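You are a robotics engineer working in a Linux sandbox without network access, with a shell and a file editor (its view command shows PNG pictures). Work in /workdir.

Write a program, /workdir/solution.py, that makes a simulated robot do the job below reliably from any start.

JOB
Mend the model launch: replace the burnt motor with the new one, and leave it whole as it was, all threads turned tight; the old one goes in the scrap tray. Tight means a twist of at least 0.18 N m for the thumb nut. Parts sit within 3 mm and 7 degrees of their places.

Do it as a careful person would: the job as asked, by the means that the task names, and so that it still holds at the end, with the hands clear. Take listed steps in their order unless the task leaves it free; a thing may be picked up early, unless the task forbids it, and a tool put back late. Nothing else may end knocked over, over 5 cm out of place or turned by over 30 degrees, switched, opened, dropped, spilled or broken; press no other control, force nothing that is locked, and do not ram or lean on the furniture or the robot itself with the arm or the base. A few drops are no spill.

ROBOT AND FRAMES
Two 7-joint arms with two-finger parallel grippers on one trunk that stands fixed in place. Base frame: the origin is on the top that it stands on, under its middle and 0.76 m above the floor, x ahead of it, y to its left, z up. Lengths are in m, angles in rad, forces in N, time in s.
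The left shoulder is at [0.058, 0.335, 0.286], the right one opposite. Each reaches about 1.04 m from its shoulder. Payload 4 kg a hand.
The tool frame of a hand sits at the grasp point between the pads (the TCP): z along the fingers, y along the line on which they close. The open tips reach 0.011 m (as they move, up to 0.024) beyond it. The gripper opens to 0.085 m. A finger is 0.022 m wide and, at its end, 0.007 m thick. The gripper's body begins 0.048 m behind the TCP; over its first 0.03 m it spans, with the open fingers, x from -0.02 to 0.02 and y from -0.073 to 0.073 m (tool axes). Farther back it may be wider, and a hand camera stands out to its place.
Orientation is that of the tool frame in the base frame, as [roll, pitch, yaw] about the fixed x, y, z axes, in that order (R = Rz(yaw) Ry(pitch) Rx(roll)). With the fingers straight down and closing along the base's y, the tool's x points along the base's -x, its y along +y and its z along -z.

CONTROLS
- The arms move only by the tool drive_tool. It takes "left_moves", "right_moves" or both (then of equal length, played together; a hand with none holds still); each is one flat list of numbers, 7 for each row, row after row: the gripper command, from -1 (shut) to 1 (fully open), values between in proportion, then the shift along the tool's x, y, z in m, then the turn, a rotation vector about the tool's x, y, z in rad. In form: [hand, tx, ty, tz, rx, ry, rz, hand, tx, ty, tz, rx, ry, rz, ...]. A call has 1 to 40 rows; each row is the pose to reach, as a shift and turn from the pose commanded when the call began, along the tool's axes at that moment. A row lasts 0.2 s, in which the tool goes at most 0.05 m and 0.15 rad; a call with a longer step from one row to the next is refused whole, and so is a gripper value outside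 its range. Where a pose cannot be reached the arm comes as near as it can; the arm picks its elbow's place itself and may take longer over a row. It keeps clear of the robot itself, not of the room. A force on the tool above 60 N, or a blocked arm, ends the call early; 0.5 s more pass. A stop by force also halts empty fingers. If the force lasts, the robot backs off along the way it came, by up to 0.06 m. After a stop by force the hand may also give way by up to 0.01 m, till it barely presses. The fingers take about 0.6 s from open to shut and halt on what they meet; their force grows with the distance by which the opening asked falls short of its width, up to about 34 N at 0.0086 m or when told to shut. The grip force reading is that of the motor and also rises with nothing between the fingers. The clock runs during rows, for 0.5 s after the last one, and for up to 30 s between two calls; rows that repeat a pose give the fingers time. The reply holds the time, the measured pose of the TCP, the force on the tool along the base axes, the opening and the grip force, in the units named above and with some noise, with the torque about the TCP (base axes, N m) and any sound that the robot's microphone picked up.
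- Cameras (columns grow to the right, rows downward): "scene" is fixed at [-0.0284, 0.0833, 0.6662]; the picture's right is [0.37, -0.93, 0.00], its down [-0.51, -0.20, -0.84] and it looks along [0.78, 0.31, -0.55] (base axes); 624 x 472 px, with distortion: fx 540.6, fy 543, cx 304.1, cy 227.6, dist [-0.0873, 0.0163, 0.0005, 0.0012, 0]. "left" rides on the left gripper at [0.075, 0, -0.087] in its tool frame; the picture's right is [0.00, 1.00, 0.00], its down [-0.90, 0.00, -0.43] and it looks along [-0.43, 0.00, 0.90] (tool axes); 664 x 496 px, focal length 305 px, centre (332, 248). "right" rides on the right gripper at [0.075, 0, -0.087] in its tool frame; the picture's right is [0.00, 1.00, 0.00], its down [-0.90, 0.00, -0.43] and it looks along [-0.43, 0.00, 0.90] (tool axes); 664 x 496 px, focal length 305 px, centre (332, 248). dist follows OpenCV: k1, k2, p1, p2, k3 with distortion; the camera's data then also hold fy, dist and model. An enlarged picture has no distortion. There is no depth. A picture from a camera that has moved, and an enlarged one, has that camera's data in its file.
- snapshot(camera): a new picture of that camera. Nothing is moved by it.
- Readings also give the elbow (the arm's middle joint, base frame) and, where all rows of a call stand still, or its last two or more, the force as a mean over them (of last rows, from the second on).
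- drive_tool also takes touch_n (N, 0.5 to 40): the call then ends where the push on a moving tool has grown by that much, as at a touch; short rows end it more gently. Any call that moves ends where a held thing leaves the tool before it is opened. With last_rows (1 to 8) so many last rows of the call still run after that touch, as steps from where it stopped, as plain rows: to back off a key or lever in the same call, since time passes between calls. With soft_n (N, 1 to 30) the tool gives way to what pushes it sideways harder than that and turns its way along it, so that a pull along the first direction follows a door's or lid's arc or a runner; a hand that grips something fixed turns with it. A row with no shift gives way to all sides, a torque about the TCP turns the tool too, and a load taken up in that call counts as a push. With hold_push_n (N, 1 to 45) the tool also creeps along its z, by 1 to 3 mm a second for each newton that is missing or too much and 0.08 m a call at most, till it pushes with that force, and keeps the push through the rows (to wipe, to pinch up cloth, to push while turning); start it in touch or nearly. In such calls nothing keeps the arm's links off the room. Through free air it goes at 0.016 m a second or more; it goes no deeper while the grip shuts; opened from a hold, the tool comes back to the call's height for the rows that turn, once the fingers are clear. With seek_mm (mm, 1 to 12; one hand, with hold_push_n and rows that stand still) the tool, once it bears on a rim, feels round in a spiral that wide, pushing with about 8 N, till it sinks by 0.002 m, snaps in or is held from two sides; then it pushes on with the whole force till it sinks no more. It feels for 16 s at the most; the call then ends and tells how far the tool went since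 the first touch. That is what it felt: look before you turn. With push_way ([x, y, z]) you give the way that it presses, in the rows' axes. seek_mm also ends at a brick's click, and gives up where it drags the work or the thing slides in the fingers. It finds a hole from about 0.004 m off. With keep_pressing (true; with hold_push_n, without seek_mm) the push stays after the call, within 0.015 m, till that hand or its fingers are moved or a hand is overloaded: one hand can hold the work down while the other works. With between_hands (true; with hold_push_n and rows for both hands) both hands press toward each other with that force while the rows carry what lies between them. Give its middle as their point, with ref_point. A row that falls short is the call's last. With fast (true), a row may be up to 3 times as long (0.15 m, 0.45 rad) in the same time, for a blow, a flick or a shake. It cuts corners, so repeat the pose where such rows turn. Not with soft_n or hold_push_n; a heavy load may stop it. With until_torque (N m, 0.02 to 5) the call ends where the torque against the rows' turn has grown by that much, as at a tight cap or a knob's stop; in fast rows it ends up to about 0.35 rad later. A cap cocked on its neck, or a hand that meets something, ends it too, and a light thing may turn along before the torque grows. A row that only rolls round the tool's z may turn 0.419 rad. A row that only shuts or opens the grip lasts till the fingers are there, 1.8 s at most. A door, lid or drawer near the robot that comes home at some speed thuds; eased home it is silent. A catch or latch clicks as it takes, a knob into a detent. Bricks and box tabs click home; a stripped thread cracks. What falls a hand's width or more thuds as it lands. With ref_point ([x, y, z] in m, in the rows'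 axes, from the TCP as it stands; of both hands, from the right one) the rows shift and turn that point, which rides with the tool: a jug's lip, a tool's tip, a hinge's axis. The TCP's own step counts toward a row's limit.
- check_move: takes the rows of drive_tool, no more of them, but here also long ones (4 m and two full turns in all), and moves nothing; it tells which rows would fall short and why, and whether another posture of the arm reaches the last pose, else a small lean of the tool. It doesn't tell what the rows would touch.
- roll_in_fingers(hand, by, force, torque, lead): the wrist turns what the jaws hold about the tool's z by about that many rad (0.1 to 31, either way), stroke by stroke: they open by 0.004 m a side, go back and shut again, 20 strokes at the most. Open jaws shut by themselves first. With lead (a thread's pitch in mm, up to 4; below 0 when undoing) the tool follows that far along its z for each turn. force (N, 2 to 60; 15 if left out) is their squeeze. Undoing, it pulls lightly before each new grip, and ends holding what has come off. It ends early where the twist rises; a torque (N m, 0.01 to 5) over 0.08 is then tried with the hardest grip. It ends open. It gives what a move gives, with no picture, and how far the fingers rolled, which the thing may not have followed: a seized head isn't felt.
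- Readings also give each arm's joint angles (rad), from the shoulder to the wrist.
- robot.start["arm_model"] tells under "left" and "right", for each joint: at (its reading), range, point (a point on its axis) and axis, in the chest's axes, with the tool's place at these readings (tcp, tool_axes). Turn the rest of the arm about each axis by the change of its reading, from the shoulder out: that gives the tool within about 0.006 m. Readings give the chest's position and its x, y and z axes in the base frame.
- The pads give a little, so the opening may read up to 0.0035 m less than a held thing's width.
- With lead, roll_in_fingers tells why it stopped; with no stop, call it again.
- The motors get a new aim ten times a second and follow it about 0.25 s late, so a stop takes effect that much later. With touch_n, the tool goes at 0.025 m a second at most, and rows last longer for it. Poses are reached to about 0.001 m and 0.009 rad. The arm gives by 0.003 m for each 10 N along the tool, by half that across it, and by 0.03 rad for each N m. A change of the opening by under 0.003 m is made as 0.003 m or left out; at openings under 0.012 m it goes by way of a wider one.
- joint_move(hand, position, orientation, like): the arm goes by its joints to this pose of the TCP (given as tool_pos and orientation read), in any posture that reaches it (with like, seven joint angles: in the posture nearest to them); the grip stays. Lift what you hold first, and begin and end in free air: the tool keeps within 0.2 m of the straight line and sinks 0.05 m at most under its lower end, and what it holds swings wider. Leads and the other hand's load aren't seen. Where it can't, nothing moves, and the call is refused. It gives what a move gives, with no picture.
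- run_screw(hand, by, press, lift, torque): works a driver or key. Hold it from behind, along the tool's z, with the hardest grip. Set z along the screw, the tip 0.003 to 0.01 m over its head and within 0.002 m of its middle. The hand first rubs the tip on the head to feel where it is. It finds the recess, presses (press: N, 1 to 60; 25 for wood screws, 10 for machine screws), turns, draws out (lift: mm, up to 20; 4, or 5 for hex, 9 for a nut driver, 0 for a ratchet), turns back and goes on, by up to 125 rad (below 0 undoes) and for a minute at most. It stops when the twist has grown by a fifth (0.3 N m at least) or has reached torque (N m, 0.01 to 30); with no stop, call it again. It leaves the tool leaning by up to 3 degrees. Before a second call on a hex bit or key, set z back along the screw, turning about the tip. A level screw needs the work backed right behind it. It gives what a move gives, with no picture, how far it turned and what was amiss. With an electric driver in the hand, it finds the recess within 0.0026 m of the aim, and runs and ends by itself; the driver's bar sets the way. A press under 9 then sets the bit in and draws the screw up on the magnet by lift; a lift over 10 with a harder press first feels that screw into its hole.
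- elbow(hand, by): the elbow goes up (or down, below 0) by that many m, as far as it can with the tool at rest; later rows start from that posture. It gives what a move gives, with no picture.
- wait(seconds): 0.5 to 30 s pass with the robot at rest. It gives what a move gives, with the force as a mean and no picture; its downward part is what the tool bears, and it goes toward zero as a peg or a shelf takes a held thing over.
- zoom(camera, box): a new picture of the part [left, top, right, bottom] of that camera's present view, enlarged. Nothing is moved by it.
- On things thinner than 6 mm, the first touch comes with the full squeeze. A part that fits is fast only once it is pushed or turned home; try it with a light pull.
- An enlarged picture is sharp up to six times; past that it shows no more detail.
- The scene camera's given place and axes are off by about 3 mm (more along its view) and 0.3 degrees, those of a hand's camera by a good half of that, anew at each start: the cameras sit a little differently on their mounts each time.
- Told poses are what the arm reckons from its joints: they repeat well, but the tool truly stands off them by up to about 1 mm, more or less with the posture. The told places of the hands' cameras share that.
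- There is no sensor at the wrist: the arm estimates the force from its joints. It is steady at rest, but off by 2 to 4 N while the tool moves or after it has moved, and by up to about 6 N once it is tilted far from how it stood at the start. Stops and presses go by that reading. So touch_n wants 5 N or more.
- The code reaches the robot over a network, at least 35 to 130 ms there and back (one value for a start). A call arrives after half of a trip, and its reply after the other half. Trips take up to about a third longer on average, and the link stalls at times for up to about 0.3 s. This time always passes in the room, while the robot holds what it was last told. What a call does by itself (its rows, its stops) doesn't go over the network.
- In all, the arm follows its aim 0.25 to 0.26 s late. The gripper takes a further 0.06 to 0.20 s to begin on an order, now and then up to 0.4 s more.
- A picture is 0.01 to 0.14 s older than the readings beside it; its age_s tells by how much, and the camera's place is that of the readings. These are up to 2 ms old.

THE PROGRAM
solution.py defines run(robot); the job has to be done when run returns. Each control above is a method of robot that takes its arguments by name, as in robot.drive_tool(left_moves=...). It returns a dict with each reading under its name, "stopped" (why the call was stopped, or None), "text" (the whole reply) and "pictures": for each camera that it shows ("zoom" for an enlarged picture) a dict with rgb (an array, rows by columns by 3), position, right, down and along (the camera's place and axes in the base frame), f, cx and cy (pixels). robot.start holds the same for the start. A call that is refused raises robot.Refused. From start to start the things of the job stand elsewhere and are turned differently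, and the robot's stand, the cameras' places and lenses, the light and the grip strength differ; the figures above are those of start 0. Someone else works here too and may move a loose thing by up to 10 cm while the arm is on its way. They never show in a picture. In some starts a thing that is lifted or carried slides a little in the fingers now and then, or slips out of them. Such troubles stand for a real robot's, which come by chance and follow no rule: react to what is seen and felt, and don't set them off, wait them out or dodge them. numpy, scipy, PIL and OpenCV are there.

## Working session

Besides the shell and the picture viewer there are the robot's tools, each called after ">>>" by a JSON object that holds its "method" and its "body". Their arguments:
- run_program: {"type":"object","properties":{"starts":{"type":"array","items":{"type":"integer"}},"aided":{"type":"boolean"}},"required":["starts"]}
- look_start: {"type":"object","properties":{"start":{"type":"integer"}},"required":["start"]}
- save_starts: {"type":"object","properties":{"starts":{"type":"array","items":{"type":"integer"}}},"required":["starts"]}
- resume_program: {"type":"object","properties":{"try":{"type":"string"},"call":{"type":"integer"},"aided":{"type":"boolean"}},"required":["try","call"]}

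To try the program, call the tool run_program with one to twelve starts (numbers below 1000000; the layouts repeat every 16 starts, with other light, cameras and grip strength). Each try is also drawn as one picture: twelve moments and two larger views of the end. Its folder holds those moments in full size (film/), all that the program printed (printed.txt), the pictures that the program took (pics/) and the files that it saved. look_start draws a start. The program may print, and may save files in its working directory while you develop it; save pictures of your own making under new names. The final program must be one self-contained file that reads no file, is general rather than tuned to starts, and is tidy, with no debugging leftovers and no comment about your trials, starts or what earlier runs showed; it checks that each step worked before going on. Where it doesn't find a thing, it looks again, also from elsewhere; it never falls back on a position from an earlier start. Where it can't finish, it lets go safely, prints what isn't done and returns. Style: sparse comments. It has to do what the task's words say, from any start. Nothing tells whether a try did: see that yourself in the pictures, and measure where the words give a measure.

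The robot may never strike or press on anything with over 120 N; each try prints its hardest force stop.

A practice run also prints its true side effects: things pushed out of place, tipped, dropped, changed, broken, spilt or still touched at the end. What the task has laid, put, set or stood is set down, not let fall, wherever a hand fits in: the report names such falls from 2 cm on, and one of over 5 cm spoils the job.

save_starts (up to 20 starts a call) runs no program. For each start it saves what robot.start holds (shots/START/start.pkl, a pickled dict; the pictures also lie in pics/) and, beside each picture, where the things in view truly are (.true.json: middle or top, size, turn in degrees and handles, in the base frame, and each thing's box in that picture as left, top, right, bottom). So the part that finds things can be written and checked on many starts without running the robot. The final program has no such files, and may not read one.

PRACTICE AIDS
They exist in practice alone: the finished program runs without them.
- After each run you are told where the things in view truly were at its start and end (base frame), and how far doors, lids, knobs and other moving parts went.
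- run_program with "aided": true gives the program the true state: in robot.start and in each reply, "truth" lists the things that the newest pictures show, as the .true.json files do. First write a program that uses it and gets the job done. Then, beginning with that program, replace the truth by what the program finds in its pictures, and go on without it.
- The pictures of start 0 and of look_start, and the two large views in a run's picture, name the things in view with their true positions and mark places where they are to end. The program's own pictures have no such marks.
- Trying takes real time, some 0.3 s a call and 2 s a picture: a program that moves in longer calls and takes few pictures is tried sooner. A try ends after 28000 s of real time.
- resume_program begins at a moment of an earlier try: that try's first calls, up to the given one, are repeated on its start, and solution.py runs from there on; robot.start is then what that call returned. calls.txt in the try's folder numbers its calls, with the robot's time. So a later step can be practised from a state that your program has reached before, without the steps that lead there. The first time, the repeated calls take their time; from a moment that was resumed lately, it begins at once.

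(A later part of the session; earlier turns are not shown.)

```bash
cd /workdir && sed -n 1,420p solution.py
```

```text
"""Replaces the burnt motor of the model launch, with the left arm and its camera.

Poses are 4 x 4 matrices in the base frame. Shapes are written in millimetres and kept in metres.
"""
import contextlib
import dataclasses
import functools
import itertools

import cv2
import numpy as np
from numpy.lib.stride_tricks import sliding_window_view
from scipy.spatial.transform import Rotation

X, Y, Z = np.eye(3)
MM = 1e-3
DEG = np.pi / 180


class Trouble(Exception):
    """A step did not go as planned."""


class Dropped(Trouble):
    """The part is no longer in the fingers."""


class Stuck(Trouble):
    """Trying the same again is of little use."""


# ---------------------------------------------------------------- poses

def rot(vector):
    return Rotation.from_rotvec(vector).as_matrix()


def rotvec(matrix):
    return Rotation.from_matrix(matrix[:3, :3]).as_rotvec()


def pose(position=(0, 0, 0), turn=np.eye(3)):
    T = np.eye(4)
    T[:3, :3], T[:3, 3] = turn, position
    return T


def inv(T):
    return pose(-T[:3, :3].T @ T[:3, 3], T[:3, :3].T)


def apply(T, points):
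    return np.asarray(points) @ T[:3, :3].T + T[:3, 3]


def unit(v):
    return v / np.maximum(np.linalg.norm(v, axis=-1, keepdims=True), 1e-12)


def angle(a, b):
    return float(np.arccos(np.clip(unit(a) @ unit(b), -1, 1)))


def wrap(a):
    return (a + np.pi) % (2 * np.pi) - np.pi


def heading(T):
    return float(np.arctan2(T[1, 0], T[0, 0]))


def swing(a, b):
    """The shortest rotation that takes direction a to direction b, as a vector."""
    axis = np.cross(a, b)
    if np.linalg.norm(axis) < 1e-9:
        axis = np.cross(a, X if abs(a[0]) < 0.9 else Y)
    return unit(axis) * angle(a, b)


def raised(T, by):
    return pose(by * Z) @ T


def backed(T, by):
    return T @ pose(-by * Z)


def at_height(T, z):
    return raised(T, z - T[2, 3])

# ---------------------------------------------------------------- shapes

def ring(radius, z, count=12, x=0.0, y=0.0):
    a = np.arange(count) * 2 * np.pi / count
    return np.stack([x + radius * np.cos(a), y + radius * np.sin(a), np.full(count, float(z))], 1)


def rectangle(x0, x1, y0, y1, z, corner=0.0):
    if not corner:
        return np.array([[x0, y0, z], [x1, y0, z], [x1, y1, z], [x0, y1, z]], float)
    c = corner
    return np.array([[x0 + c, y0, z], [x1 - c, y0, z], [x1, y0 + c, z], [x1, y1 - c, z],
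                     [x1 - c, y1, z], [x0 + c, y1, z], [x0, y1 - c, z], [x0, y0 + c, z]], float)


def along_x(points):
    return np.roll(points, 1, axis=1)


class Shape:
    """Convex solids, with points along the edges that show as lines and points over the faces."""

    def __init__(self, spacing):
        self.spacing = spacing
        self.faces, self.lines, self.patches = [], [], []
        self.lookalikes = [np.eye(4)]

    def line(self, a, b, normal, other=None, smooth=False):
        """An edge between two faces; a smooth one shows only where it is the outline."""
        a, b = np.array(a, float), np.array(b, float)
        count = int(np.linalg.norm(b - a) / self.spacing + 0.52)
        other = normal if other is None else other
        for s in (np.arange(max(count, 1)) + 0.5) / max(count, 1):
            self.lines.append([*(a + s * (b - a)) * MM, *unit(b - a), *normal, *other, smooth])

    def chain(self, points, normal, other=None, closed=True):
        for a, b in zip(points, np.roll(points, -1, axis=0) if closed else points[1:]):
            self.line(a, b, normal, other)

    def loft(self, low, high, edges='low high side', colour=None):
        """The solid between two polygons that have the same number of corners."""
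        low, high = np.array(low, float), np.array(high, float)
        corners = np.vstack([low, high])
        count = len(low)
        polygons = [np.array([low[i - 1], low[i], high[i], high[i - 1]]) for i in range(count)] + [low, high]
        normals = np.array([unit(np.cross(p, np.roll(p, -1, axis=0)).sum(0)) for p in polygons])
        normals *= np.sign([n @ (p.mean(0) - corners.mean(0)) for n, p in zip(normals, polygons)])[:, None]
        self.faces.append(np.c_[normals, (corners @ normals.T).max(0) * MM])
        for i in range(count):
            if 'low' in edges:
                self.line(low[i - 1], low[i], normals[i], normals[-2], 'rims' in edges)
            if 'high' in edges:
                self.line(high[i - 1], high[i], normals[i], normals[-1], 'rims' in edges)
            if 'side' in edges:
                following = normals[(i + 1) % count]
                self.line(low[i], high[i], normals[i], following, 'rims' in edges or normals[i] @ following > 0.78)
        for polygon, normal in zip(polygons, normals):
            for point in spread(polygon, 2 * self.spacing):
                self.patches.append([*point * MM, *normal, -1 if colour is None else colour])

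    def box(self, x0, x1, y0, y1, z0, z1, **options):
        self.loft(rectangle(x0, x1, y0, y1, z0), rectangle(x0, x1, y0, y1, z1), **options)

    def finish(self):
        lines, patches = np.reshape(self.lines, (-1, 13)), np.reshape(self.patches, (-1, 7))
        self.points, self.tangents, self.normals, self.others = np.split(lines[:, :12], 4, axis=1)
        self.smooth = lines[:, 12] > 0
        self.planes = np.vstack(self.faces)
        self.starts = np.cumsum([0] + [len(f) for f in self.faces[:-1]])
        patches = patches[self.distance(patches[:, :3] + 0.3 * MM * patches[:, 3:6]) > 0]
        self.skin, self.skin_normals, self.skin_colours = patches[:, :3], patches[:, 3:6], patches[:, 6].astype(int)
        self.hull = np.vstack([self.points, self.skin])
        self.middle, self.half = (self.hull.max(0) + self.hull.min(0)) / 2, np.ptp(self.hull, axis=0) / 2
        self.radius = float(np.linalg.norm(self.hull, axis=1).max())
        return self

    def distance(self, points):
        """How far points lie outside the shape; never more than the true distance."""
        heights = points @ self.planes[:, :3].T - self.planes[:, 3]
        return np.maximum.reduceat(heights, self.starts, axis=-1).min(-1)

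    def hides(self, points, eye):
        """Which points a solid hides from the eye; the solid that houses the eye hides none."""
        near, far = [p @ self.planes[:, :3].T - self.planes[:, 3] + 0.3 * MM for p in (points, eye)]
        slope = far - near
        crossing = -near / np.where(np.abs(slope) < 1e-9, 1e-9, slope)
        enter = np.maximum.reduceat(np.where(slope < 0, crossing, 0), self.starts, axis=1)
        leave = np.minimum.reduceat(np.where(slope < 0, 1, crossing), self.starts, axis=1)
        outside = np.maximum.reduceat(far, self.starts) > 5 * MM
        return ((np.minimum(leave, 1) > np.maximum(enter, 0)) & outside).any(1)

    def facing(self, eye):
        rays = eye - self.points
        first, second = (rays * self.normals).sum(1) > 0, (rays * self.others).sum(1) > 0
        return np.where(self.smooth, first != second, first | second)

    def coloured(self, eye):
        """Each colour of the shape, with its points that face the eye."""
        facing = (unit(eye - self.skin) * self.skin_normals).sum(1) > 0.3
        return [(colour, np.flatnonzero(facing & (self.skin_colours == colour)))
                for colour in np.unique(self.skin_colours) if colour >= 0]


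def spread(polygon, spacing):
    """Points spread over a flat convex polygon."""
    middle = polygon.mean(0)
    if len(polygon) == 4:
        a, b, c, d = polygon
        counts = [int(np.linalg.norm(q - a) / spacing) + 1 for q in (b, d)]
        s, t = [((np.arange(n) + 0.5) / n) for n in counts]
        return [(1 - v) * (a + u * (b - a)) + v * (d + u * (c - d)) for u in s for v in t]
    size = np.linalg.norm(polygon - middle, axis=1).max()
    return middle + 0.62 * (polygon - middle)[::1 if size > spacing else 4]


RED, ORANGE, BRASS, STEEL, CHARRED = range(5)
DECK_HEIGHT, FLOOR_HEIGHT, STUD_HEIGHT = 76.3, 46.7, 97.0


def boat_shape():
    """The origin is on the table under the stud, and x points aft."""
    s = Shape(4)
    x = np.array([-175, -150, -120, -90, -59, -30, 0, 35, 80, 141, 206])
    beam = np.array([0.01, 18.1, 35.2, 47.1, 54.6, 58.5, 59.9, 59.9, 59, 56, 50.4])
    well, rim, sole = x[4:10], beam[4:10] - 6, beam[4:10] * 0.765
    deck, floor = DECK_HEIGHT, FLOOR_HEIGHT

    def outline(xs, halves, z):
        side = np.c_[xs, halves, np.full(len(xs), z)]
        return np.vstack([side * [1, -1, 1], side[::-1]])

    for line in outline(x, beam, deck), outline(well, rim, deck), outline(well, sole, floor):
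        s.chain(line, Z)
    s.loft(outline(np.maximum(x[:5], -140 + np.arange(5)), 0.7 * beam[:5], 30), outline(x[:5], beam[:5], deck), '')
    s.loft(outline(x[9:], 0.75 * beam[9:], 30), outline(x[9:], beam[9:], deck), '')
    s.loft(outline(well, 0.75 * beam[4:10], 30), outline(well, sole + 6, floor), '')
    for side, i in itertools.product((-1, 1), range(5)):
        s.loft(*[np.array([[well[j], sole[j], floor], [well[j], sole[j] + 6, floor], [well[j], rim[j] + 6, deck],
                           [well[j], rim[j], deck]]) * [1, side, 1] for j in (i, i + 1)], '')
    s.box(-113.3, -61.7, -27.5, 27.5, 97, 98.9, edges='high')
    s.box(-110, -63, -25, 25, deck, 100, edges='')
    s.box(-135, 166, -55, 55, 0, 10, edges='')
    for chock in (-69, 117):
        s.box(chock, chock + 10, -44, 44, 10, 30, edges='')
    s.spacing = 2.5
    plate = [rectangle(-35.7, 61.5, -20.9, 20.9, z, 2) for z in (floor, 52.7)]
    s.loft(*plate, 'low high rims')
    s.box(-34.4, 60.2, -19.6, 19.6, 52.7, 54, edges='')
    s.loft(ring(5.5, 54), ring(5.5, 74), '')
    s.loft(ring(3.1, 74, 16), ring(3.1, STUD_HEIGHT - 1.5, 16), 'side')
    s.box(-32, -20, -8, 8, 54, 77, edges='')
    s.loft(ring(3.05, 77, 16, -26), ring(3.05, 84, 16, -26), 'side')
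    for post, side in itertools.product((17.05, 49.05), (-1, 1)):
        s.box(post, post + 5.9, side * 15.6, side * 20.05, 54, 67.1, edges='high side')
    for stop in (11, 57.5):
        s.box(stop, stop + 3.4, -13, 13, 54, 60, edges='')
    s.loft(along_x(ring(9, 65, 8, 0, 50)), along_x(ring(9, 72, 8, 0, 50)), '')
    s.loft(along_x(ring(3, 72, 16, 0, 49.1)), along_x(ring(3, 141, 16, 0, 49.1)), 'side')
    return s.finish()


def tray_shape():
    s = Shape(4)
    s.chain(rectangle(-59.8, 59.8, -44.8, 44.8, 27.8, 4.7), Z)
    s.chain(rectangle(-57.4, 57.4, -42.4, 42.4, 27.8, 2.7), Z)
    s.box(-56, 56, -41, 41, 0, 4, edges='', colour=RED)
    for side in (-1, 1):
        s.box(side * 55.5, side * 59.5, -41, 41, 0, 27.5, edges='', colour=RED)
        s.box(-56, 56, side * 40.5, side * 44.5, 0, 27.5, edges='', colour=RED)
    return s.finish()


def nut_shape():
    s = Shape(2.3)
    s.loft(ring(13.6, -5.5), ring(13.6, 5.5), colour=BRASS)
    s.loft(ring(7, -10.5), ring(7, -5.5), colour=BRASS)
    s.chain(ring(3.25, 5.5), Z)
    s.chain(ring(3.25, -10.5), -Z)
    s.lookalikes = [pose(turn=rot(a * DEG * X) @ rot(b * DEG * Z)) for a in (0, 180) for b in (0, 15)]
    return s.finish()


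def clamp_shape():
    s = Shape(2.5)
    s.box(-40.1, 40.1, -10.08, 10.08, -4.95, 4.95, colour=ORANGE)
    for side in (-1, 1):
        s.chain(ring(3.6, side * 4.95, x=-5), side * Z)
        s.chain(ring(3.45, side * 4.95, x=-31), side * Z)
    s.lookalikes.append(pose(turn=rot(np.pi * Z)))
    return s.finish()


def motor_shape(body, cap):
    """The pinion is at the +x end."""
    s = Shape(2.5)
    arc = np.arcsin(11.5 / 15) * np.linspace(-1, 1, 5)
    arc = np.r_[arc, arc + np.pi]

    def section(x):
        return np.c_[np.full(10, x), 15 * np.cos(arc), 15 * np.sin(arc)]

    s.loft(section(-20.6), section(-12.9), 'low side', cap)
    s.loft(section(-12.9), section(20.4), 'high side', body)
    for a, b in zip(section(-12.9), np.roll(section(-12.9), 1, axis=0)):
        s.line(a, b, unit((a + b) * [0, 1, 1]))
    for side, top in itertools.product((-1, 1), repeat=2):
        s.chain(rectangle(9.15, 15.1, side * 3.75, side * 6.25, top * 11.5), top * Z)
    s.loft(along_x(ring(4.7, 28.2, 10)), along_x(ring(4.7, 35, 10)))
    s.lookalikes = [pose(turn=rot(a * DEG * Z) @ rot(b * DEG * X)) for a in (0, 180) for b in range(0, 180, 30)]
    return s.finish()


def pad_shape():
    """The light sides of the two pads at full opening, in the tool frame."""
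    s = Shape(1.5)
    for side in (-1, 1):
        s.chain(along_x(rectangle(side * 44.3, side * 49.45, -26.35, 7.9, 11)), X)
        s.box(-11, 10.5, side * 44.3, side * 49.45, -26.35, 7.9, edges='')
    return s.finish()


def tip_length(opening):
    """How far the fingertips reach beyond the TCP; they swing forward as they close."""
    return 0.024 - 0.013 * (max(opening - 0.02, 0) / 0.065) ** 2


@functools.cache
def gripper_shape(opening_mm):
    s = Shape(3)
    half, tip = opening_mm / 2, tip_length(opening_mm * MM) / MM
    for side in (-1, 1):
        s.loft(rectangle(-11, 11, side * half, side * (half + 7), tip - 38),
               rectangle(-11, 11, side * half, side * (half + 7), tip - 3.5))
        s.loft(rectangle(-11, 11, side * half, side * (half + 7), tip - 3.5),
               rectangle(-8, 8, side * half, side * (half + 7), tip), 'high')
        s.loft(rectangle(-8, 8, side * (half + 7), side * (half + 13.5), tip - 38),
               rectangle(-6.5, 6.5, side * (half + 7), side * (half + 13), tip - 9), 'high side')
    s.spacing = 7
    for side in (-1, 1):
        s.loft(rectangle(-14, 14, side * half, side * (half + 16), tip - 37),
               rectangle(-19, 19, side * half, side * min(half + 38, 75), tip - 50))
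        s.box(-20, 20, side * min(half, 20), side * max(min(half + 38, 75), 66), -92, tip - 50)
    s.box(-21, 21, -25, 25, -92, -48)
    s.spacing = 12
    s.loft(ring(48, -350, 8), ring(48, -83, 8))
    s.box(-56, -30, -25, 25, -150, -83)
    s.box(40, 100, -46, 46, -117, -88.5)
    return s.finish()


# ---------------------------------------------------------------- seeing

SURE, LIKELY = 0.55, 0.45


class View:
    """A picture, with the camera's pose and what is known to stand in front of it."""

    def __init__(self, picture, camera, blockers=(), white=(1, 1, 1)):
        self.rgb = picture['rgb']
        self.white = np.float32(white)
        self.camera = camera
        self.eye = camera[:3, 3]
        self.f = picture['f']
        self.centre = np.array([picture['cx'], picture['cy']]) - 0.5
        self.size = np.array(self.rgb.shape[1::-1])
        self.blockers = list(blockers)
        self.image = (self.rgb.astype(np.float32) / 255) ** 0.7
        self.cache = {}

    def project(self, points):
        local = (points - self.eye) @ self.camera[:3, :3]
        depth = np.maximum(local[..., 2], 1e-3)
        return self.centre + self.f * local[..., :2] / depth[..., None], depth

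    def shows(self, points, blockers=()):
        pixels, depth = self.project(points)
        seen = (pixels > 3).all(1) & (pixels < self.size - 4).all(1) & (depth > 0.02)
        for shape, T in itertools.chain(self.blockers, blockers):
            if seen.any():
                back = inv(T)
                seen[seen] = ~shape.hides(apply(back, points[seen]), apply(back, self.eye))
        return seen

    def gradient(self, blur):
        """The colour gradients at this blur, and how steep one must be to stand out from the grain."""
        if blur not in self.cache:
            smooth = cv2.GaussianBlur(self.image, (0, 0), blur)
            gx, gy = [cv2.Sobel(smooth, cv2.CV_32F, *d, scale=blur / 8) for d in ((1, 0), (0, 1))]
            grain = np.median(np.sqrt((gx[::4, ::4] ** 2 + gy[::4, ::4] ** 2).sum(2)))
            self.cache[blur] = gx, gy, max(2.2 * grain, 0.007)
        return self.cache[blur]

    def edges(self, points, tangents, reach):
        """For each edge point: how far across it the picture's edge lies, how plain that is, and which way."""
        pixels, depth = self.project(points)
        run = unit(self.project(points + 1e-4 * tangents)[0] - pixels)
        across = run[:, ::-1] * [-1, 1]
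        scale = self.f / depth
        reach = np.maximum(reach * scale, 1.3)
        blur = 0.8 if np.median(reach) < 5 else 1.4 if np.median(reach) < 14 else 2.5
        gx, gy, grain = self.gradient(blur)
        count = int(np.clip(1.5 * reach.max() / blur, 3, 20))
        steps = np.arange(-count - 1, count + 2) / count
        comb = pixels[:, None] + (reach[:, None] * steps)[..., None] * across[:, None]
        combs = [(comb + shift * blur * run[:, None]).astype(np.float32) for shift in (-1.5, 0, 1.5)]
        gx, gy = [sum(cv2.remap(g, at, None, cv2.INTER_LINEAR) for at in combs) / 3 for g in (gx, gy)]
        nx, ny = across[:, 0, None, None], across[:, 1, None, None]
        steep = np.linalg.norm(gx * nx + gy * ny, axis=2)
        askew = np.linalg.norm(gx * ny - gy * nx, axis=2)
        before, here, after = steep[:, :-2], steep[:, 1:-1], steep[:, 2:]
        clear = np.maximum(here - 1.5 * askew[:, 1:-1], 0) * ((here >= before) & (here > after))
        plain = clear ** 2 / (clear ** 2 + grain ** 2)
        best = (plain * (clear + 1e-9) ** 0.15 * (1 - 0.5 * steps[1:-1] ** 2)).argmax(1)
        pick = np.arange(len(points)), best
        bend = np.minimum((before + after - 2 * here)[pick], -1e-9)
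        offset = (steps[1:-1][best] + np.clip(0.5 * (before - after)[pick] / bend, -0.5, 0.5) / count) * reach
        ray = (pixels - self.centre) / self.f
        way = np.c_[across, -(across * ray).sum(1)] @ self.camera[:3, :3].T
        return offset / scale, plain[pick], way, reach / scale

    def colours(self):
        """How much each pixel looks like each of the parts' colours; glare looks half like any."""
        rgb = cv2.GaussianBlur(self.rgb.astype(np.float32), (0, 0), 0.8)
        red, green, blue = np.moveaxis(np.log(rgb / self.white + 6), 2, 0)
        hue, depth = np.arctan2(green - blue, red - green) / DEG, np.hypot(green - blue, red - green)
        light = red - np.percentile(red[::4, ::4], 80)

        def ramp(value, low, high):
```

```bash
cd /workdir && sed -n 420,860p solution.py
```

```text
        def ramp(value, low, high):
            return np.clip((value - low) / (high - low), 0, 1)

        layers = [ramp(abs(hue - 6), 20, 12) * ramp(depth, 0.3, 0.65),
                  ramp(abs(hue - 61), 13, 8) * ramp(depth, 0.65, 1.0),
                  ramp(abs(hue - 76), 14, 8) * ramp(depth, 0.65, 1.0),
                  ramp(depth, 0.35, 0.18) * ramp(light, -1.1, -0.7),
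                  ramp(abs(hue - 44), 15, 9) * ramp(abs(depth - 0.6), 0.42, 0.28) * ramp(light, -0.25, -0.55)]
        return np.maximum(np.float32(layers), 0.5 * ramp(rgb[..., 0], 240, 252))

    def read(self, layer, points):
        column, row = np.clip(np.round(self.project(points)[0]), 0, self.size - 1).astype(int).T
        return layer[row, column]

    def maps(self, zoom):
        """The picture shrunk by zoom: a map of nearby edges for each of eight directions, then the colours."""
        if ('maps', zoom) not in self.cache:
            small = cv2.resize(self.image, None, fx=zoom, fy=zoom, interpolation=cv2.INTER_AREA)
            small = cv2.GaussianBlur(small, (0, 0), 0.6)
            gx, gy = [cv2.Sobel(small, cv2.CV_32F, *d, scale=1 / 8) for d in ((1, 0), (0, 1))]
            doubled = (gx * gx - gy * gy).sum(2) + 2j * (gx * gy).sum(2)
            steep = np.sqrt(np.abs(doubled))
            grain = max(2.5 * np.median(steep), 0.012)
            plain = steep ** 2 / (steep ** 2 + grain ** 2)
            layers = []
            for k in range(8):
                layer = plain * np.maximum(np.cos(np.angle(doubled) - k * np.pi / 4), 0) ** 2
                layer = layer.astype(np.float32) * (steep >= 0.75 * cv2.dilate(steep, np.ones((3, 3))))
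                layer = 0.7 * cv2.dilate(layer, np.ones((3, 3))) + 0.3 * layer
                layers.append(layer - 0.6 * cv2.blur(layer, (15, 15)))
            layers += [cv2.resize(c, small.shape[1::-1], interpolation=cv2.INTER_AREA) for c in self.colours]
            self.cache['maps', zoom] = np.array(layers)
        return self.cache['maps', zoom]

    def scan(self, shape, T, shifts, cell):
        """How well the shape's edges and colours match, to about cell mm, at each shift from the pose."""
        eye = apply(inv(T), self.eye)
        lines = some(np.flatnonzero(shape.facing(eye)), 56)
        points = apply(T, shape.points[lines])
        run = self.project(points + 1e-4 * shape.tangents[lines] @ T[:3, :3].T)[0] - self.project(points)[0]
        layer = np.round(np.arctan2(run[:, 0], -run[:, 1]) * 8 / np.pi).astype(np.int32) % 8
        for colour, patches in shape.coloured(eye):
            patches = some(patches, 10)
            points = np.vstack([points, apply(T, shape.skin[patches])])
            layer = np.r_[layer, np.full(len(patches), 8 + colour, np.int32)]
        zoom = min(1.0, 2 ** (round(3 * np.log2(self.project(T[:3, 3])[1] / (self.f * cell * MM))) / 3))
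        maps = self.maps(zoom)
        local, shifts = [np.float32(p @ self.camera[:3, :3]) for p in (points - self.eye, shifts)]
        scale = np.float32(self.f * zoom) / np.maximum(local[:, 2] + shifts[:, 2, None], 0.01)
        column, row = [np.clip((local[:, i] + shifts[:, i, None]) * scale + np.float32((self.centre[i] + 0.5) * zoom),
                               0, maps.shape[2 - i] - 1).astype(np.int32) for i in (0, 1)]
        return maps.ravel()[(layer * maps.shape[1] + row) * maps.shape[2] + column].mean(1)


def some(items, count):
    return items[np.linspace(0, len(items) - 1, min(len(items), count)).astype(int)]


def grid(step, *halves):
    return np.array(list(itertools.product(*[np.arange(-(h // step), h // step + 1) * step * MM for h in halves])))


def visible_edges(shape, T, view, blockers):
    """The edge points of a shape that a view shows, and the share that they are of those facing it."""
    facing = np.flatnonzero(shape.facing(apply(inv(T), view.eye)))
    facing = facing[~shape.hides(shape.points[facing], apply(inv(T), view.eye))]
    seen = facing[view.shows(apply(T, shape.points[facing]), blockers)]
    return seen, len(seen) / max(len(facing), 1)


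def fit(shape, T, views, slack, blockers=(), reaches=(4, 2.5, 1.5, 1, 0.6, 0.6), axes=np.eye(3), prior=None):
    """Moves a shape till its edges lie on the pictures' edges.

    slack says how far it may shift (mm) and turn (degrees) along the given axes.
    """
    prior = T if prior is None else prior
    frame = np.kron(np.eye(2), axes)
    stiffness = frame @ np.diag((np.array(slack) * ([MM] * 3 + [DEG] * 3)) ** -2.0) @ frame.T
    for turn, reach in enumerate(reaches):
        if turn % 2 == 0:
            seen = [visible_edges(shape, T, view, blockers)[0] for view in views]
        rows = []
        for view, which in zip(views, seen):
            if len(which) > 3:
                points = apply(T, shape.points[which])
                offset, plain, way, span = view.edges(points, shape.tangents[which] @ T[:3, :3].T, reach * MM)
                rows.append(np.c_[way, np.cross(points - T[:3, 3], way), offset, plain, span])
        if not rows:
            break
        rows = np.vstack(rows)
        J, offset, plain, span = rows[:, :6], *rows[:, 6:].T
        away = np.r_[prior[:3, 3] - T[:3, 3], rotvec(prior[:3, :3] @ T[:3, :3].T)]
        step = np.zeros(6)
        for width in (1.0, 0.5, 0.3):
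            weight = plain / (1 + ((offset - J @ step) / (width * span)) ** 2) ** 2
            weight *= min(1, 60 / len(J)) / (0.25 * span) ** 2
            step = np.linalg.solve(J.T * weight @ J + stiffness, J.T @ (weight * offset) + stiffness @ away)
        T = pose(T[:3, 3] + step[:3], rot(step[3:]) @ T[:3, :3])
    return T


def support(shape, T, views, blockers=()):
    """The share of a shape's visible edges that the pictures bear out, and how much of it they show."""
    total = count = shown = 0
    for view in views:
        which, share = visible_edges(shape, T, view, blockers)
        if len(which) > 3:
            offset, plain, _, span = view.edges(apply(T, shape.points[which]),
                                                shape.tangents[which] @ T[:3, :3].T, 0.7 * MM)
            total += (plain * np.clip(1.6 - 1.2 * np.abs(offset) / span, 0, 1)).sum()
            count += len(which)
            shown = max(shown, share)
    return total / max(count, 1), shown


def likeness(shape, T, views, blockers=()):
    """How well the pictures bear out the least well matched of a shape's colours."""
    samples = {}
    for view in views:
        for colour, patches in shape.coloured(apply(inv(T), view.eye)):
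            points = apply(T, shape.skin[patches])
            points = points[view.shows(points, [*blockers, (shape, T)])]
            samples.setdefault(colour, []).extend(view.read(view.colours[colour], points))
    return min([np.mean(s) for s in samples.values() if len(s) > 2], default=0.5)


def credit(shape, T, views, blockers=()):
    """How sure it is that the shape lies there, from 0 to 1."""
    score, shown = support(shape, T, views, blockers)
    sunk = -min([other.distance(apply(inv(U) @ T, shape.skin)).min() for other, U in blockers], default=0)
    return (score * min(1, shown / 0.4) * min(1, 0.3 + likeness(shape, T, views, blockers) / 0.6)
            * np.clip(1.3 - sunk / (10 * MM), 0.3, 1))


def search(shape, views, turns, places, cell, slack, blockers=(), count=24, hints=(), axes=np.eye(3)):
    """Tries the shape in each turn at each place, fits the likeliest poses, and gives the best with its credit."""
    middle = places.mean(0)
    weights = [0.1 + view.shows(places + 5 * MM * Z, blockers) for view in views]
    guesses = [(np.inf, T) for T in hints]
    for turn in turns:
        scores = sum(weight * view.scan(shape, pose(middle, turn), places - middle, cell)
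                     for view, weight in zip(views, weights)) / (0.5 + sum(weights))
        guesses.append((scores.max(), pose(places[scores.argmax()], turn)))
    guesses.sort(key=lambda guess: -guess[0])
    reaches = cell * np.array([2, 1.5, 1, 0.6])
    best = -1, None
    for first in range(0, min(len(guesses), 6 * count), count):
        fits = [fit(shape, T, views, slack, blockers, reaches, axes) for _, T in guesses[first:first + count]]
        fits.sort(key=lambda T: -credit(shape, T, views, blockers))
        fits = [fit(shape, T @ twin, views, slack, blockers, (2, 1.5, 1, 1, 0.6, 0.6), axes)
                for T in fits[:2 if first else 3] for twin in shape.lookalikes]
        best = max([best] + [(credit(shape, T, views, blockers), T) for T in fits], key=lambda found: found[0])
        if best[0] > SURE + 0.1:
            break
    return best


# ---------------------------------------------------------------- the arm

SHOULDER = np.array([0.058, 0.335, 0.286])
UPPER_ARM, FOREARM, WRIST_TO_TCP = 0.421, 0.314, 0.31
WRIST_REACH = 0.722
FULL_OPENING = 0.085
DOWN = np.diag([1.0, -1.0, -1.0])
USUAL_POSTURE = [0, 0.5, 0, 1.3, 0, 1.3, 0]


def tool_pose(position, yaw, lean=(0, 0, 0)):
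    """Fingers down with the camera on the side given by yaw, then leant by a level rotation vector."""
    return pose(position, rot(lean) @ rot(yaw * Z) @ DOWN)


def told_pose(reply, side):
    return pose(reply[side + '_tool_pos'], Rotation.from_euler('xyz', reply[side + '_orientation']).as_matrix())


def bearing(position):
    return float(np.arctan2(position[1] - SHOULDER[1], position[0] - SHOULDER[0]))


def distance_out(position):
    return np.linalg.norm((position - SHOULDER)[..., :2], axis=-1)


def lean_of(T):
    return angle(-Z, T[:3, 2])


def to_wrist(T):
    return T[:3, 3] - WRIST_TO_TCP * T[:3, 2] - SHOULDER


def forearm(T):
    """The direction of the forearm when the elbow is up."""
    line = to_wrist(T)
    length = np.linalg.norm(line)
    dip = np.arccos(np.clip((FOREARM ** 2 + length ** 2 - UPPER_ARM ** 2) / (2 * FOREARM * length), -1, 1))
    return np.cos(dip) * line / length + np.sin(dip) * unit(np.cross(np.cross(Z, line), line))


def wrist_angles(T):
    """How far the wrist is bent and twisted when the elbow is up."""
    x, y, z = forearm(T) @ T[:3, :3]
    return np.arccos(np.clip(z, -1, 1)), np.arctan2(y, x)


def reachable(T, spare=0.0):
    """Whether the arm gets there with its wrist bent the usual way, and not near straight, where it would flip."""
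    if np.linalg.norm(to_wrist(T)) > WRIST_REACH - spare:
        return False
    inward = np.cross(unit(np.cross(Z, to_wrist(T))), forearm(T))
    bend, twist = wrist_angles(T)
    return T[:3, 2] @ inward > 0.26 and bend < 110 * DEG and abs(twist) < 155 * DEG


def within_reach(T, pivot=None):
    """The pose, leant outward about the pivot by as little as the arm needs."""
    pivot = T[:3, 3] if pivot is None else pivot
    notch = pose(pivot, rot(rot(bearing(pivot) * Z) @ -Y * DEG)) @ pose(-pivot)
    for _ in range(60):
        if np.linalg.norm(to_wrist(T)) <= WRIST_REACH:
            break
        T = notch @ T
    return T


def between(start, goal, step):
    """Poses a row apart from start to goal, twisting the way round that the wrist allows."""
    lean, final_lean = swing(-Z, start[:3, 2]), swing(-Z, goal[:3, 2])
    yaw = heading(rot(-lean) @ start[:3, :3])
    spin = wrist_angles(goal)[1] - wrist_angles(start)[1]
    spin += wrap(heading(rot(-final_lean) @ goal[:3, :3]) - yaw - spin)
    shift, tip = goal[:3, 3] - start[:3, 3], final_lean - lean
    count = int(max(np.linalg.norm(shift) / step, abs(spin) / 0.14 + np.linalg.norm(tip) / 0.1)) + 1
    return [tool_pose(start[:3, 3] + s * shift, yaw + s * spin, lean + s * tip)
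            for s in np.arange(1, count + 1) / count]


class Hand:
    def __init__(self, robot):
        self.robot = robot
        self.read(robot.start)
        self.aim = self.pose
        self.opening = FULL_OPENING

    def read(self, reply):
        self.pose = told_pose(reply, 'left')
        self.width, self.elbow = reply['left_gripper_width'], reply['left_elbow']
        self.joints = reply['left_joint angles']
        return reply

    def drive(self, steps, **options):
        """Runs rows of (shift, turn) from the present aim. True if a touch or a torque ended them."""
        grip = 2 * self.opening / FULL_OPENING - 1
        rows = [float(v) for shift, turn in steps for v in (grip, *shift, *turn)]
        reply = self.read(self.robot.drive_tool(left_moves=rows, **options))
        self.aim = self.aim @ pose(steps[-1][0], rot(steps[-1][1]))
        stopped = reply['stopped'] or ('out of reach' in reply['text'] and 'the pose is out of reach')
        if not stopped:
            return False
        self.aim = self.pose
        if 'left the tool' in stopped:
            raise Dropped('the part slipped out of the fingers')
        if 'asked' not in stopped:
            raise Trouble(stopped)
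        return True

    def follow(self, path, **options):
        while path:
            steps = []
            for T in inv(self.aim) @ np.array(path[:40]):
                steps.append((T[:3, 3], rotvec(T)))
                if np.linalg.norm(steps[-1][1]) > 2.7:
                    break
            if self.drive(steps, **options):
                return True
            path = path[len(steps):]
        return False

    def line(self, goal, step, **options):
        return self.follow(between(self.aim, goal, step), **options)

    def settle(self, goal, tolerance=2 * MM):
        """Takes out what the tool misses a pose in free air by."""
        for _ in range(4):
            self.aim = self.pose
            miss = inv(goal) @ self.pose
            if np.linalg.norm(miss[:3, 3]) + 0.05 * np.linalg.norm(rotvec(miss)) < tolerance:
                return
            self.line(goal, 0.02)
        if np.linalg.norm(miss[:3, 3]) > 3 * MM:
            raise Trouble('the arm does not reach its aim')

    def raise_elbow(self):
        """Lifts the elbow if it has drifted aside, where the wrist would run short of travel."""
        sag = (SHOULDER + to_wrist(self.pose) - FOREARM * forearm(self.pose) - self.elbow)[2]
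        if sag > 0.025:
            self.read(self.robot.elbow(hand='left', by=float(sag)))
            self.aim = self.pose

    def untangle(self):
        """If the wrist has flipped or is near its stops: rises, and goes by the joints to the usual posture."""
        if abs(self.joints[4]) < 2 and 0.1 < self.joints[5] < 2 and abs(self.joints[6]) < 3:
            return
        for _ in range(15):
            if self.pose[2, 3] < 0.27:
                with contextlib.suppress(Trouble):
                    self.line(within_reach(raised(self.aim, 0.035)), 0.04)
        if self.pose[2, 3] > 0.2:
            self.read(self.robot.joint_move(hand='left', position=[0.5, 0.335, 0.3], orientation=[np.pi, 0, 0],
                                            like=USUAL_POSTURE))
            self.aim = self.pose

    def set_opening(self, opening):
        self.opening = float(np.clip(opening, 0, FULL_OPENING))
        self.drive([(np.zeros(3), np.zeros(3))])

    def spin(self, by, **options):
        count = int(abs(by) / 0.415) + 1
        return self.drive([(np.zeros(3), by * i / count * Z) for i in range(1, count + 1)], **options)


# ---------------------------------------------------------------- the things

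TABLE_HEIGHT = -0.02
TRAY_FLOOR = 4 * MM
PITCH, THREAD = 1 * MM, 6 * MM
APPROACH = 0.04


def turns(yaws, pitches=(0,), rolls=(0,)):
    return [rot(a * DEG * Z) @ rot(b * DEG * Y) @ rot(c * DEG * X) for a in yaws for b in pitches for c in rolls]


@dataclasses.dataclass(eq=False)
class Thing:
    name: str
    shape: Shape
    turns: list              # how it may lie, for a search
    mark: int = None         # the colour that gives it away
    grips: list = ()         # (cost, closing axis, middle, width)
    rests: list = ()         # (grips it then takes to fit it, the side that is up)
    seat: np.ndarray = None  # its place in the boat
    twins: list = ()         # turns that leave it the same
    play: tuple = (0,)       # shifts along the boat that its seat allows
    perch: float = 0         # how far above its seat it rests when loose
    lift: float = 0          # how far above that it is free
    pose: np.ndarray = None


def thumb_nut():
    flats = [rot(a * DEG * Z) @ X for a in range(15, 360, 30)]
    return Thing('thumb nut', nut_shape(), turns([0], [0, 180]) + turns(range(0, 360, 20), np.arange(1, 8) * 22.5),
                 BRASS, grips=[(0, axis, (0, 0, 0), 26.3) for axis in flats[:6]] + [(2, Z, (0, 0, -2.5), 16)],
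                 rests=[(1, Z), (3, -Z)] + [(2, up) for up in flats], seat=pose((0, 0, 97.6 * MM)),
                 twins=turns(range(0, 360, 30)), perch=THREAD, lift=10 * MM)


def motor_clamp():
    grips = [(cost + abs(x) / 16, axis, (x, 0, 0), width)
             for cost, axis, width in ((0, Y, 20.2), (1, Z, 9.9)) for x in (0, -12, 12, -24, 24)]
    return Thing('motor clamp', clamp_shape(), turns(range(0, 180, 10), range(-24, 25, 12), range(0, 180, 30)),
                 ORANGE, grips=grips + [(2, X, (0, 0, 0), 80.2)], rests=[(1, Z), (1, -Z), (2, Y), (2, -Y)],
                 seat=pose((5 * MM, 0, 82 * MM)), twins=turns([0], [0], [0, 180]), lift=26 * MM)


def motor(name, body, cap, mark):
    across = [(abs(a) / 30, rot(a * DEG * X) @ Y, 30) for a in range(-36, 37, 12)] + [(0.5, Z, 23)]
    grips = [(cost + abs(x) / 8, axis, (x, 0, 0), width) for cost, axis, width in across for x in (0, -8, 8)]
    return Thing(name, motor_shape(body, cap),
                 turns(range(0, 360, 15), (-20, 0, 20), range(0, 180, 45)) + turns(range(0, 180, 20), [-90]),
                 mark, grips=grips + [(2, X, (7.2, 0, 0), 56)], rests=[(1, Z), (1, -Z), (2, Y), (2, -Y), (2, X)],
                 seat=pose((35.85 * MM, 0, 65.5 * MM)), twins=turns([0], [0], [0, 180]),
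                 play=(0, -0.6 * MM, 0.6 * MM), lift=20 * MM)


def gripper(opening):
    return gripper_shape(int(round(opening / MM)))


def opening_for(width):
    return min(width + 9 * MM, FULL_OPENING)


def cheapest(options, examine, limit):
    """Examines (cost, option) pairs, cheapest first; examine gives what one costs on top, and what comes of it."""
    best = np.inf, None
    for cost, option in sorted(options, key=lambda pair: pair[0])[:limit]:
        if cost + 0.2 >= best[0]:
            break
        extra, result = examine(option, best[0] - cost)
        if cost + extra < best[0]:
            best = cost + extra, result
    return best


def squeeze_cost(gap):
    """What it costs to bring the fingers this near to something."""
    return np.interp(min(gap, 1) / MM, (-0.51, -0.5, 0.5, 1.2, 4), (1e9, 12, 3, 0.4, 0))


def awkwardness(tool):
    return (lean_of(tool) / (30 * DEG)) ** 2 + 0.2 * abs(wrist_angles(tool)[1])


def shallowness(depth):
    return np.interp(depth / MM, (1, 3, 7), (3, 0.5, 0))


class Bench:
    """What is known of the things and the table, and the plans that follow from it."""

    def __init__(self, other_hand):
        self.boat = Thing('launch', boat_shape(), turns(range(0, 360, 5)))
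        self.tray = Thing('scrap tray', tray_shape(), turns(range(0, 180, 10)), RED)
        self.nut, self.clamp = thumb_nut(), motor_clamp()
        self.old, self.new = motor('burnt motor', CHARRED, None, CHARRED), motor('new motor', STEEL, RED, RED)
        self.parts = [self.nut, self.clamp, self.old, self.new]
        self.other_hand = gripper(FULL_OPENING), other_hand
        self.table = TABLE_HEIGHT
        self.cells = self.room = None
        self.chance = np.random.default_rng(0)

    def others(self, *skipped):
        return [(t.shape, t.pose) for t in (self.boat, self.tray, *self.parts)
                if t.pose is not None and t not in skipped]

    def seat(self, part):
        return self.boat.pose @ part.seat

    def aboard(self, part):
        x, y, z = apply(inv(self.boat.pose), part.pose[:3, 3]) / MM
        return -175 < x < 206 and abs(y) < 62 and z > FLOOR_HEIGHT

    def ashore(self, part):
        return not self.aboard(part)

    def seated(self, part):
        miss = inv(self.seat(part)) @ part.pose
        tilt = angle(miss[:3, 2], Z)
        if part is not self.nut:
```

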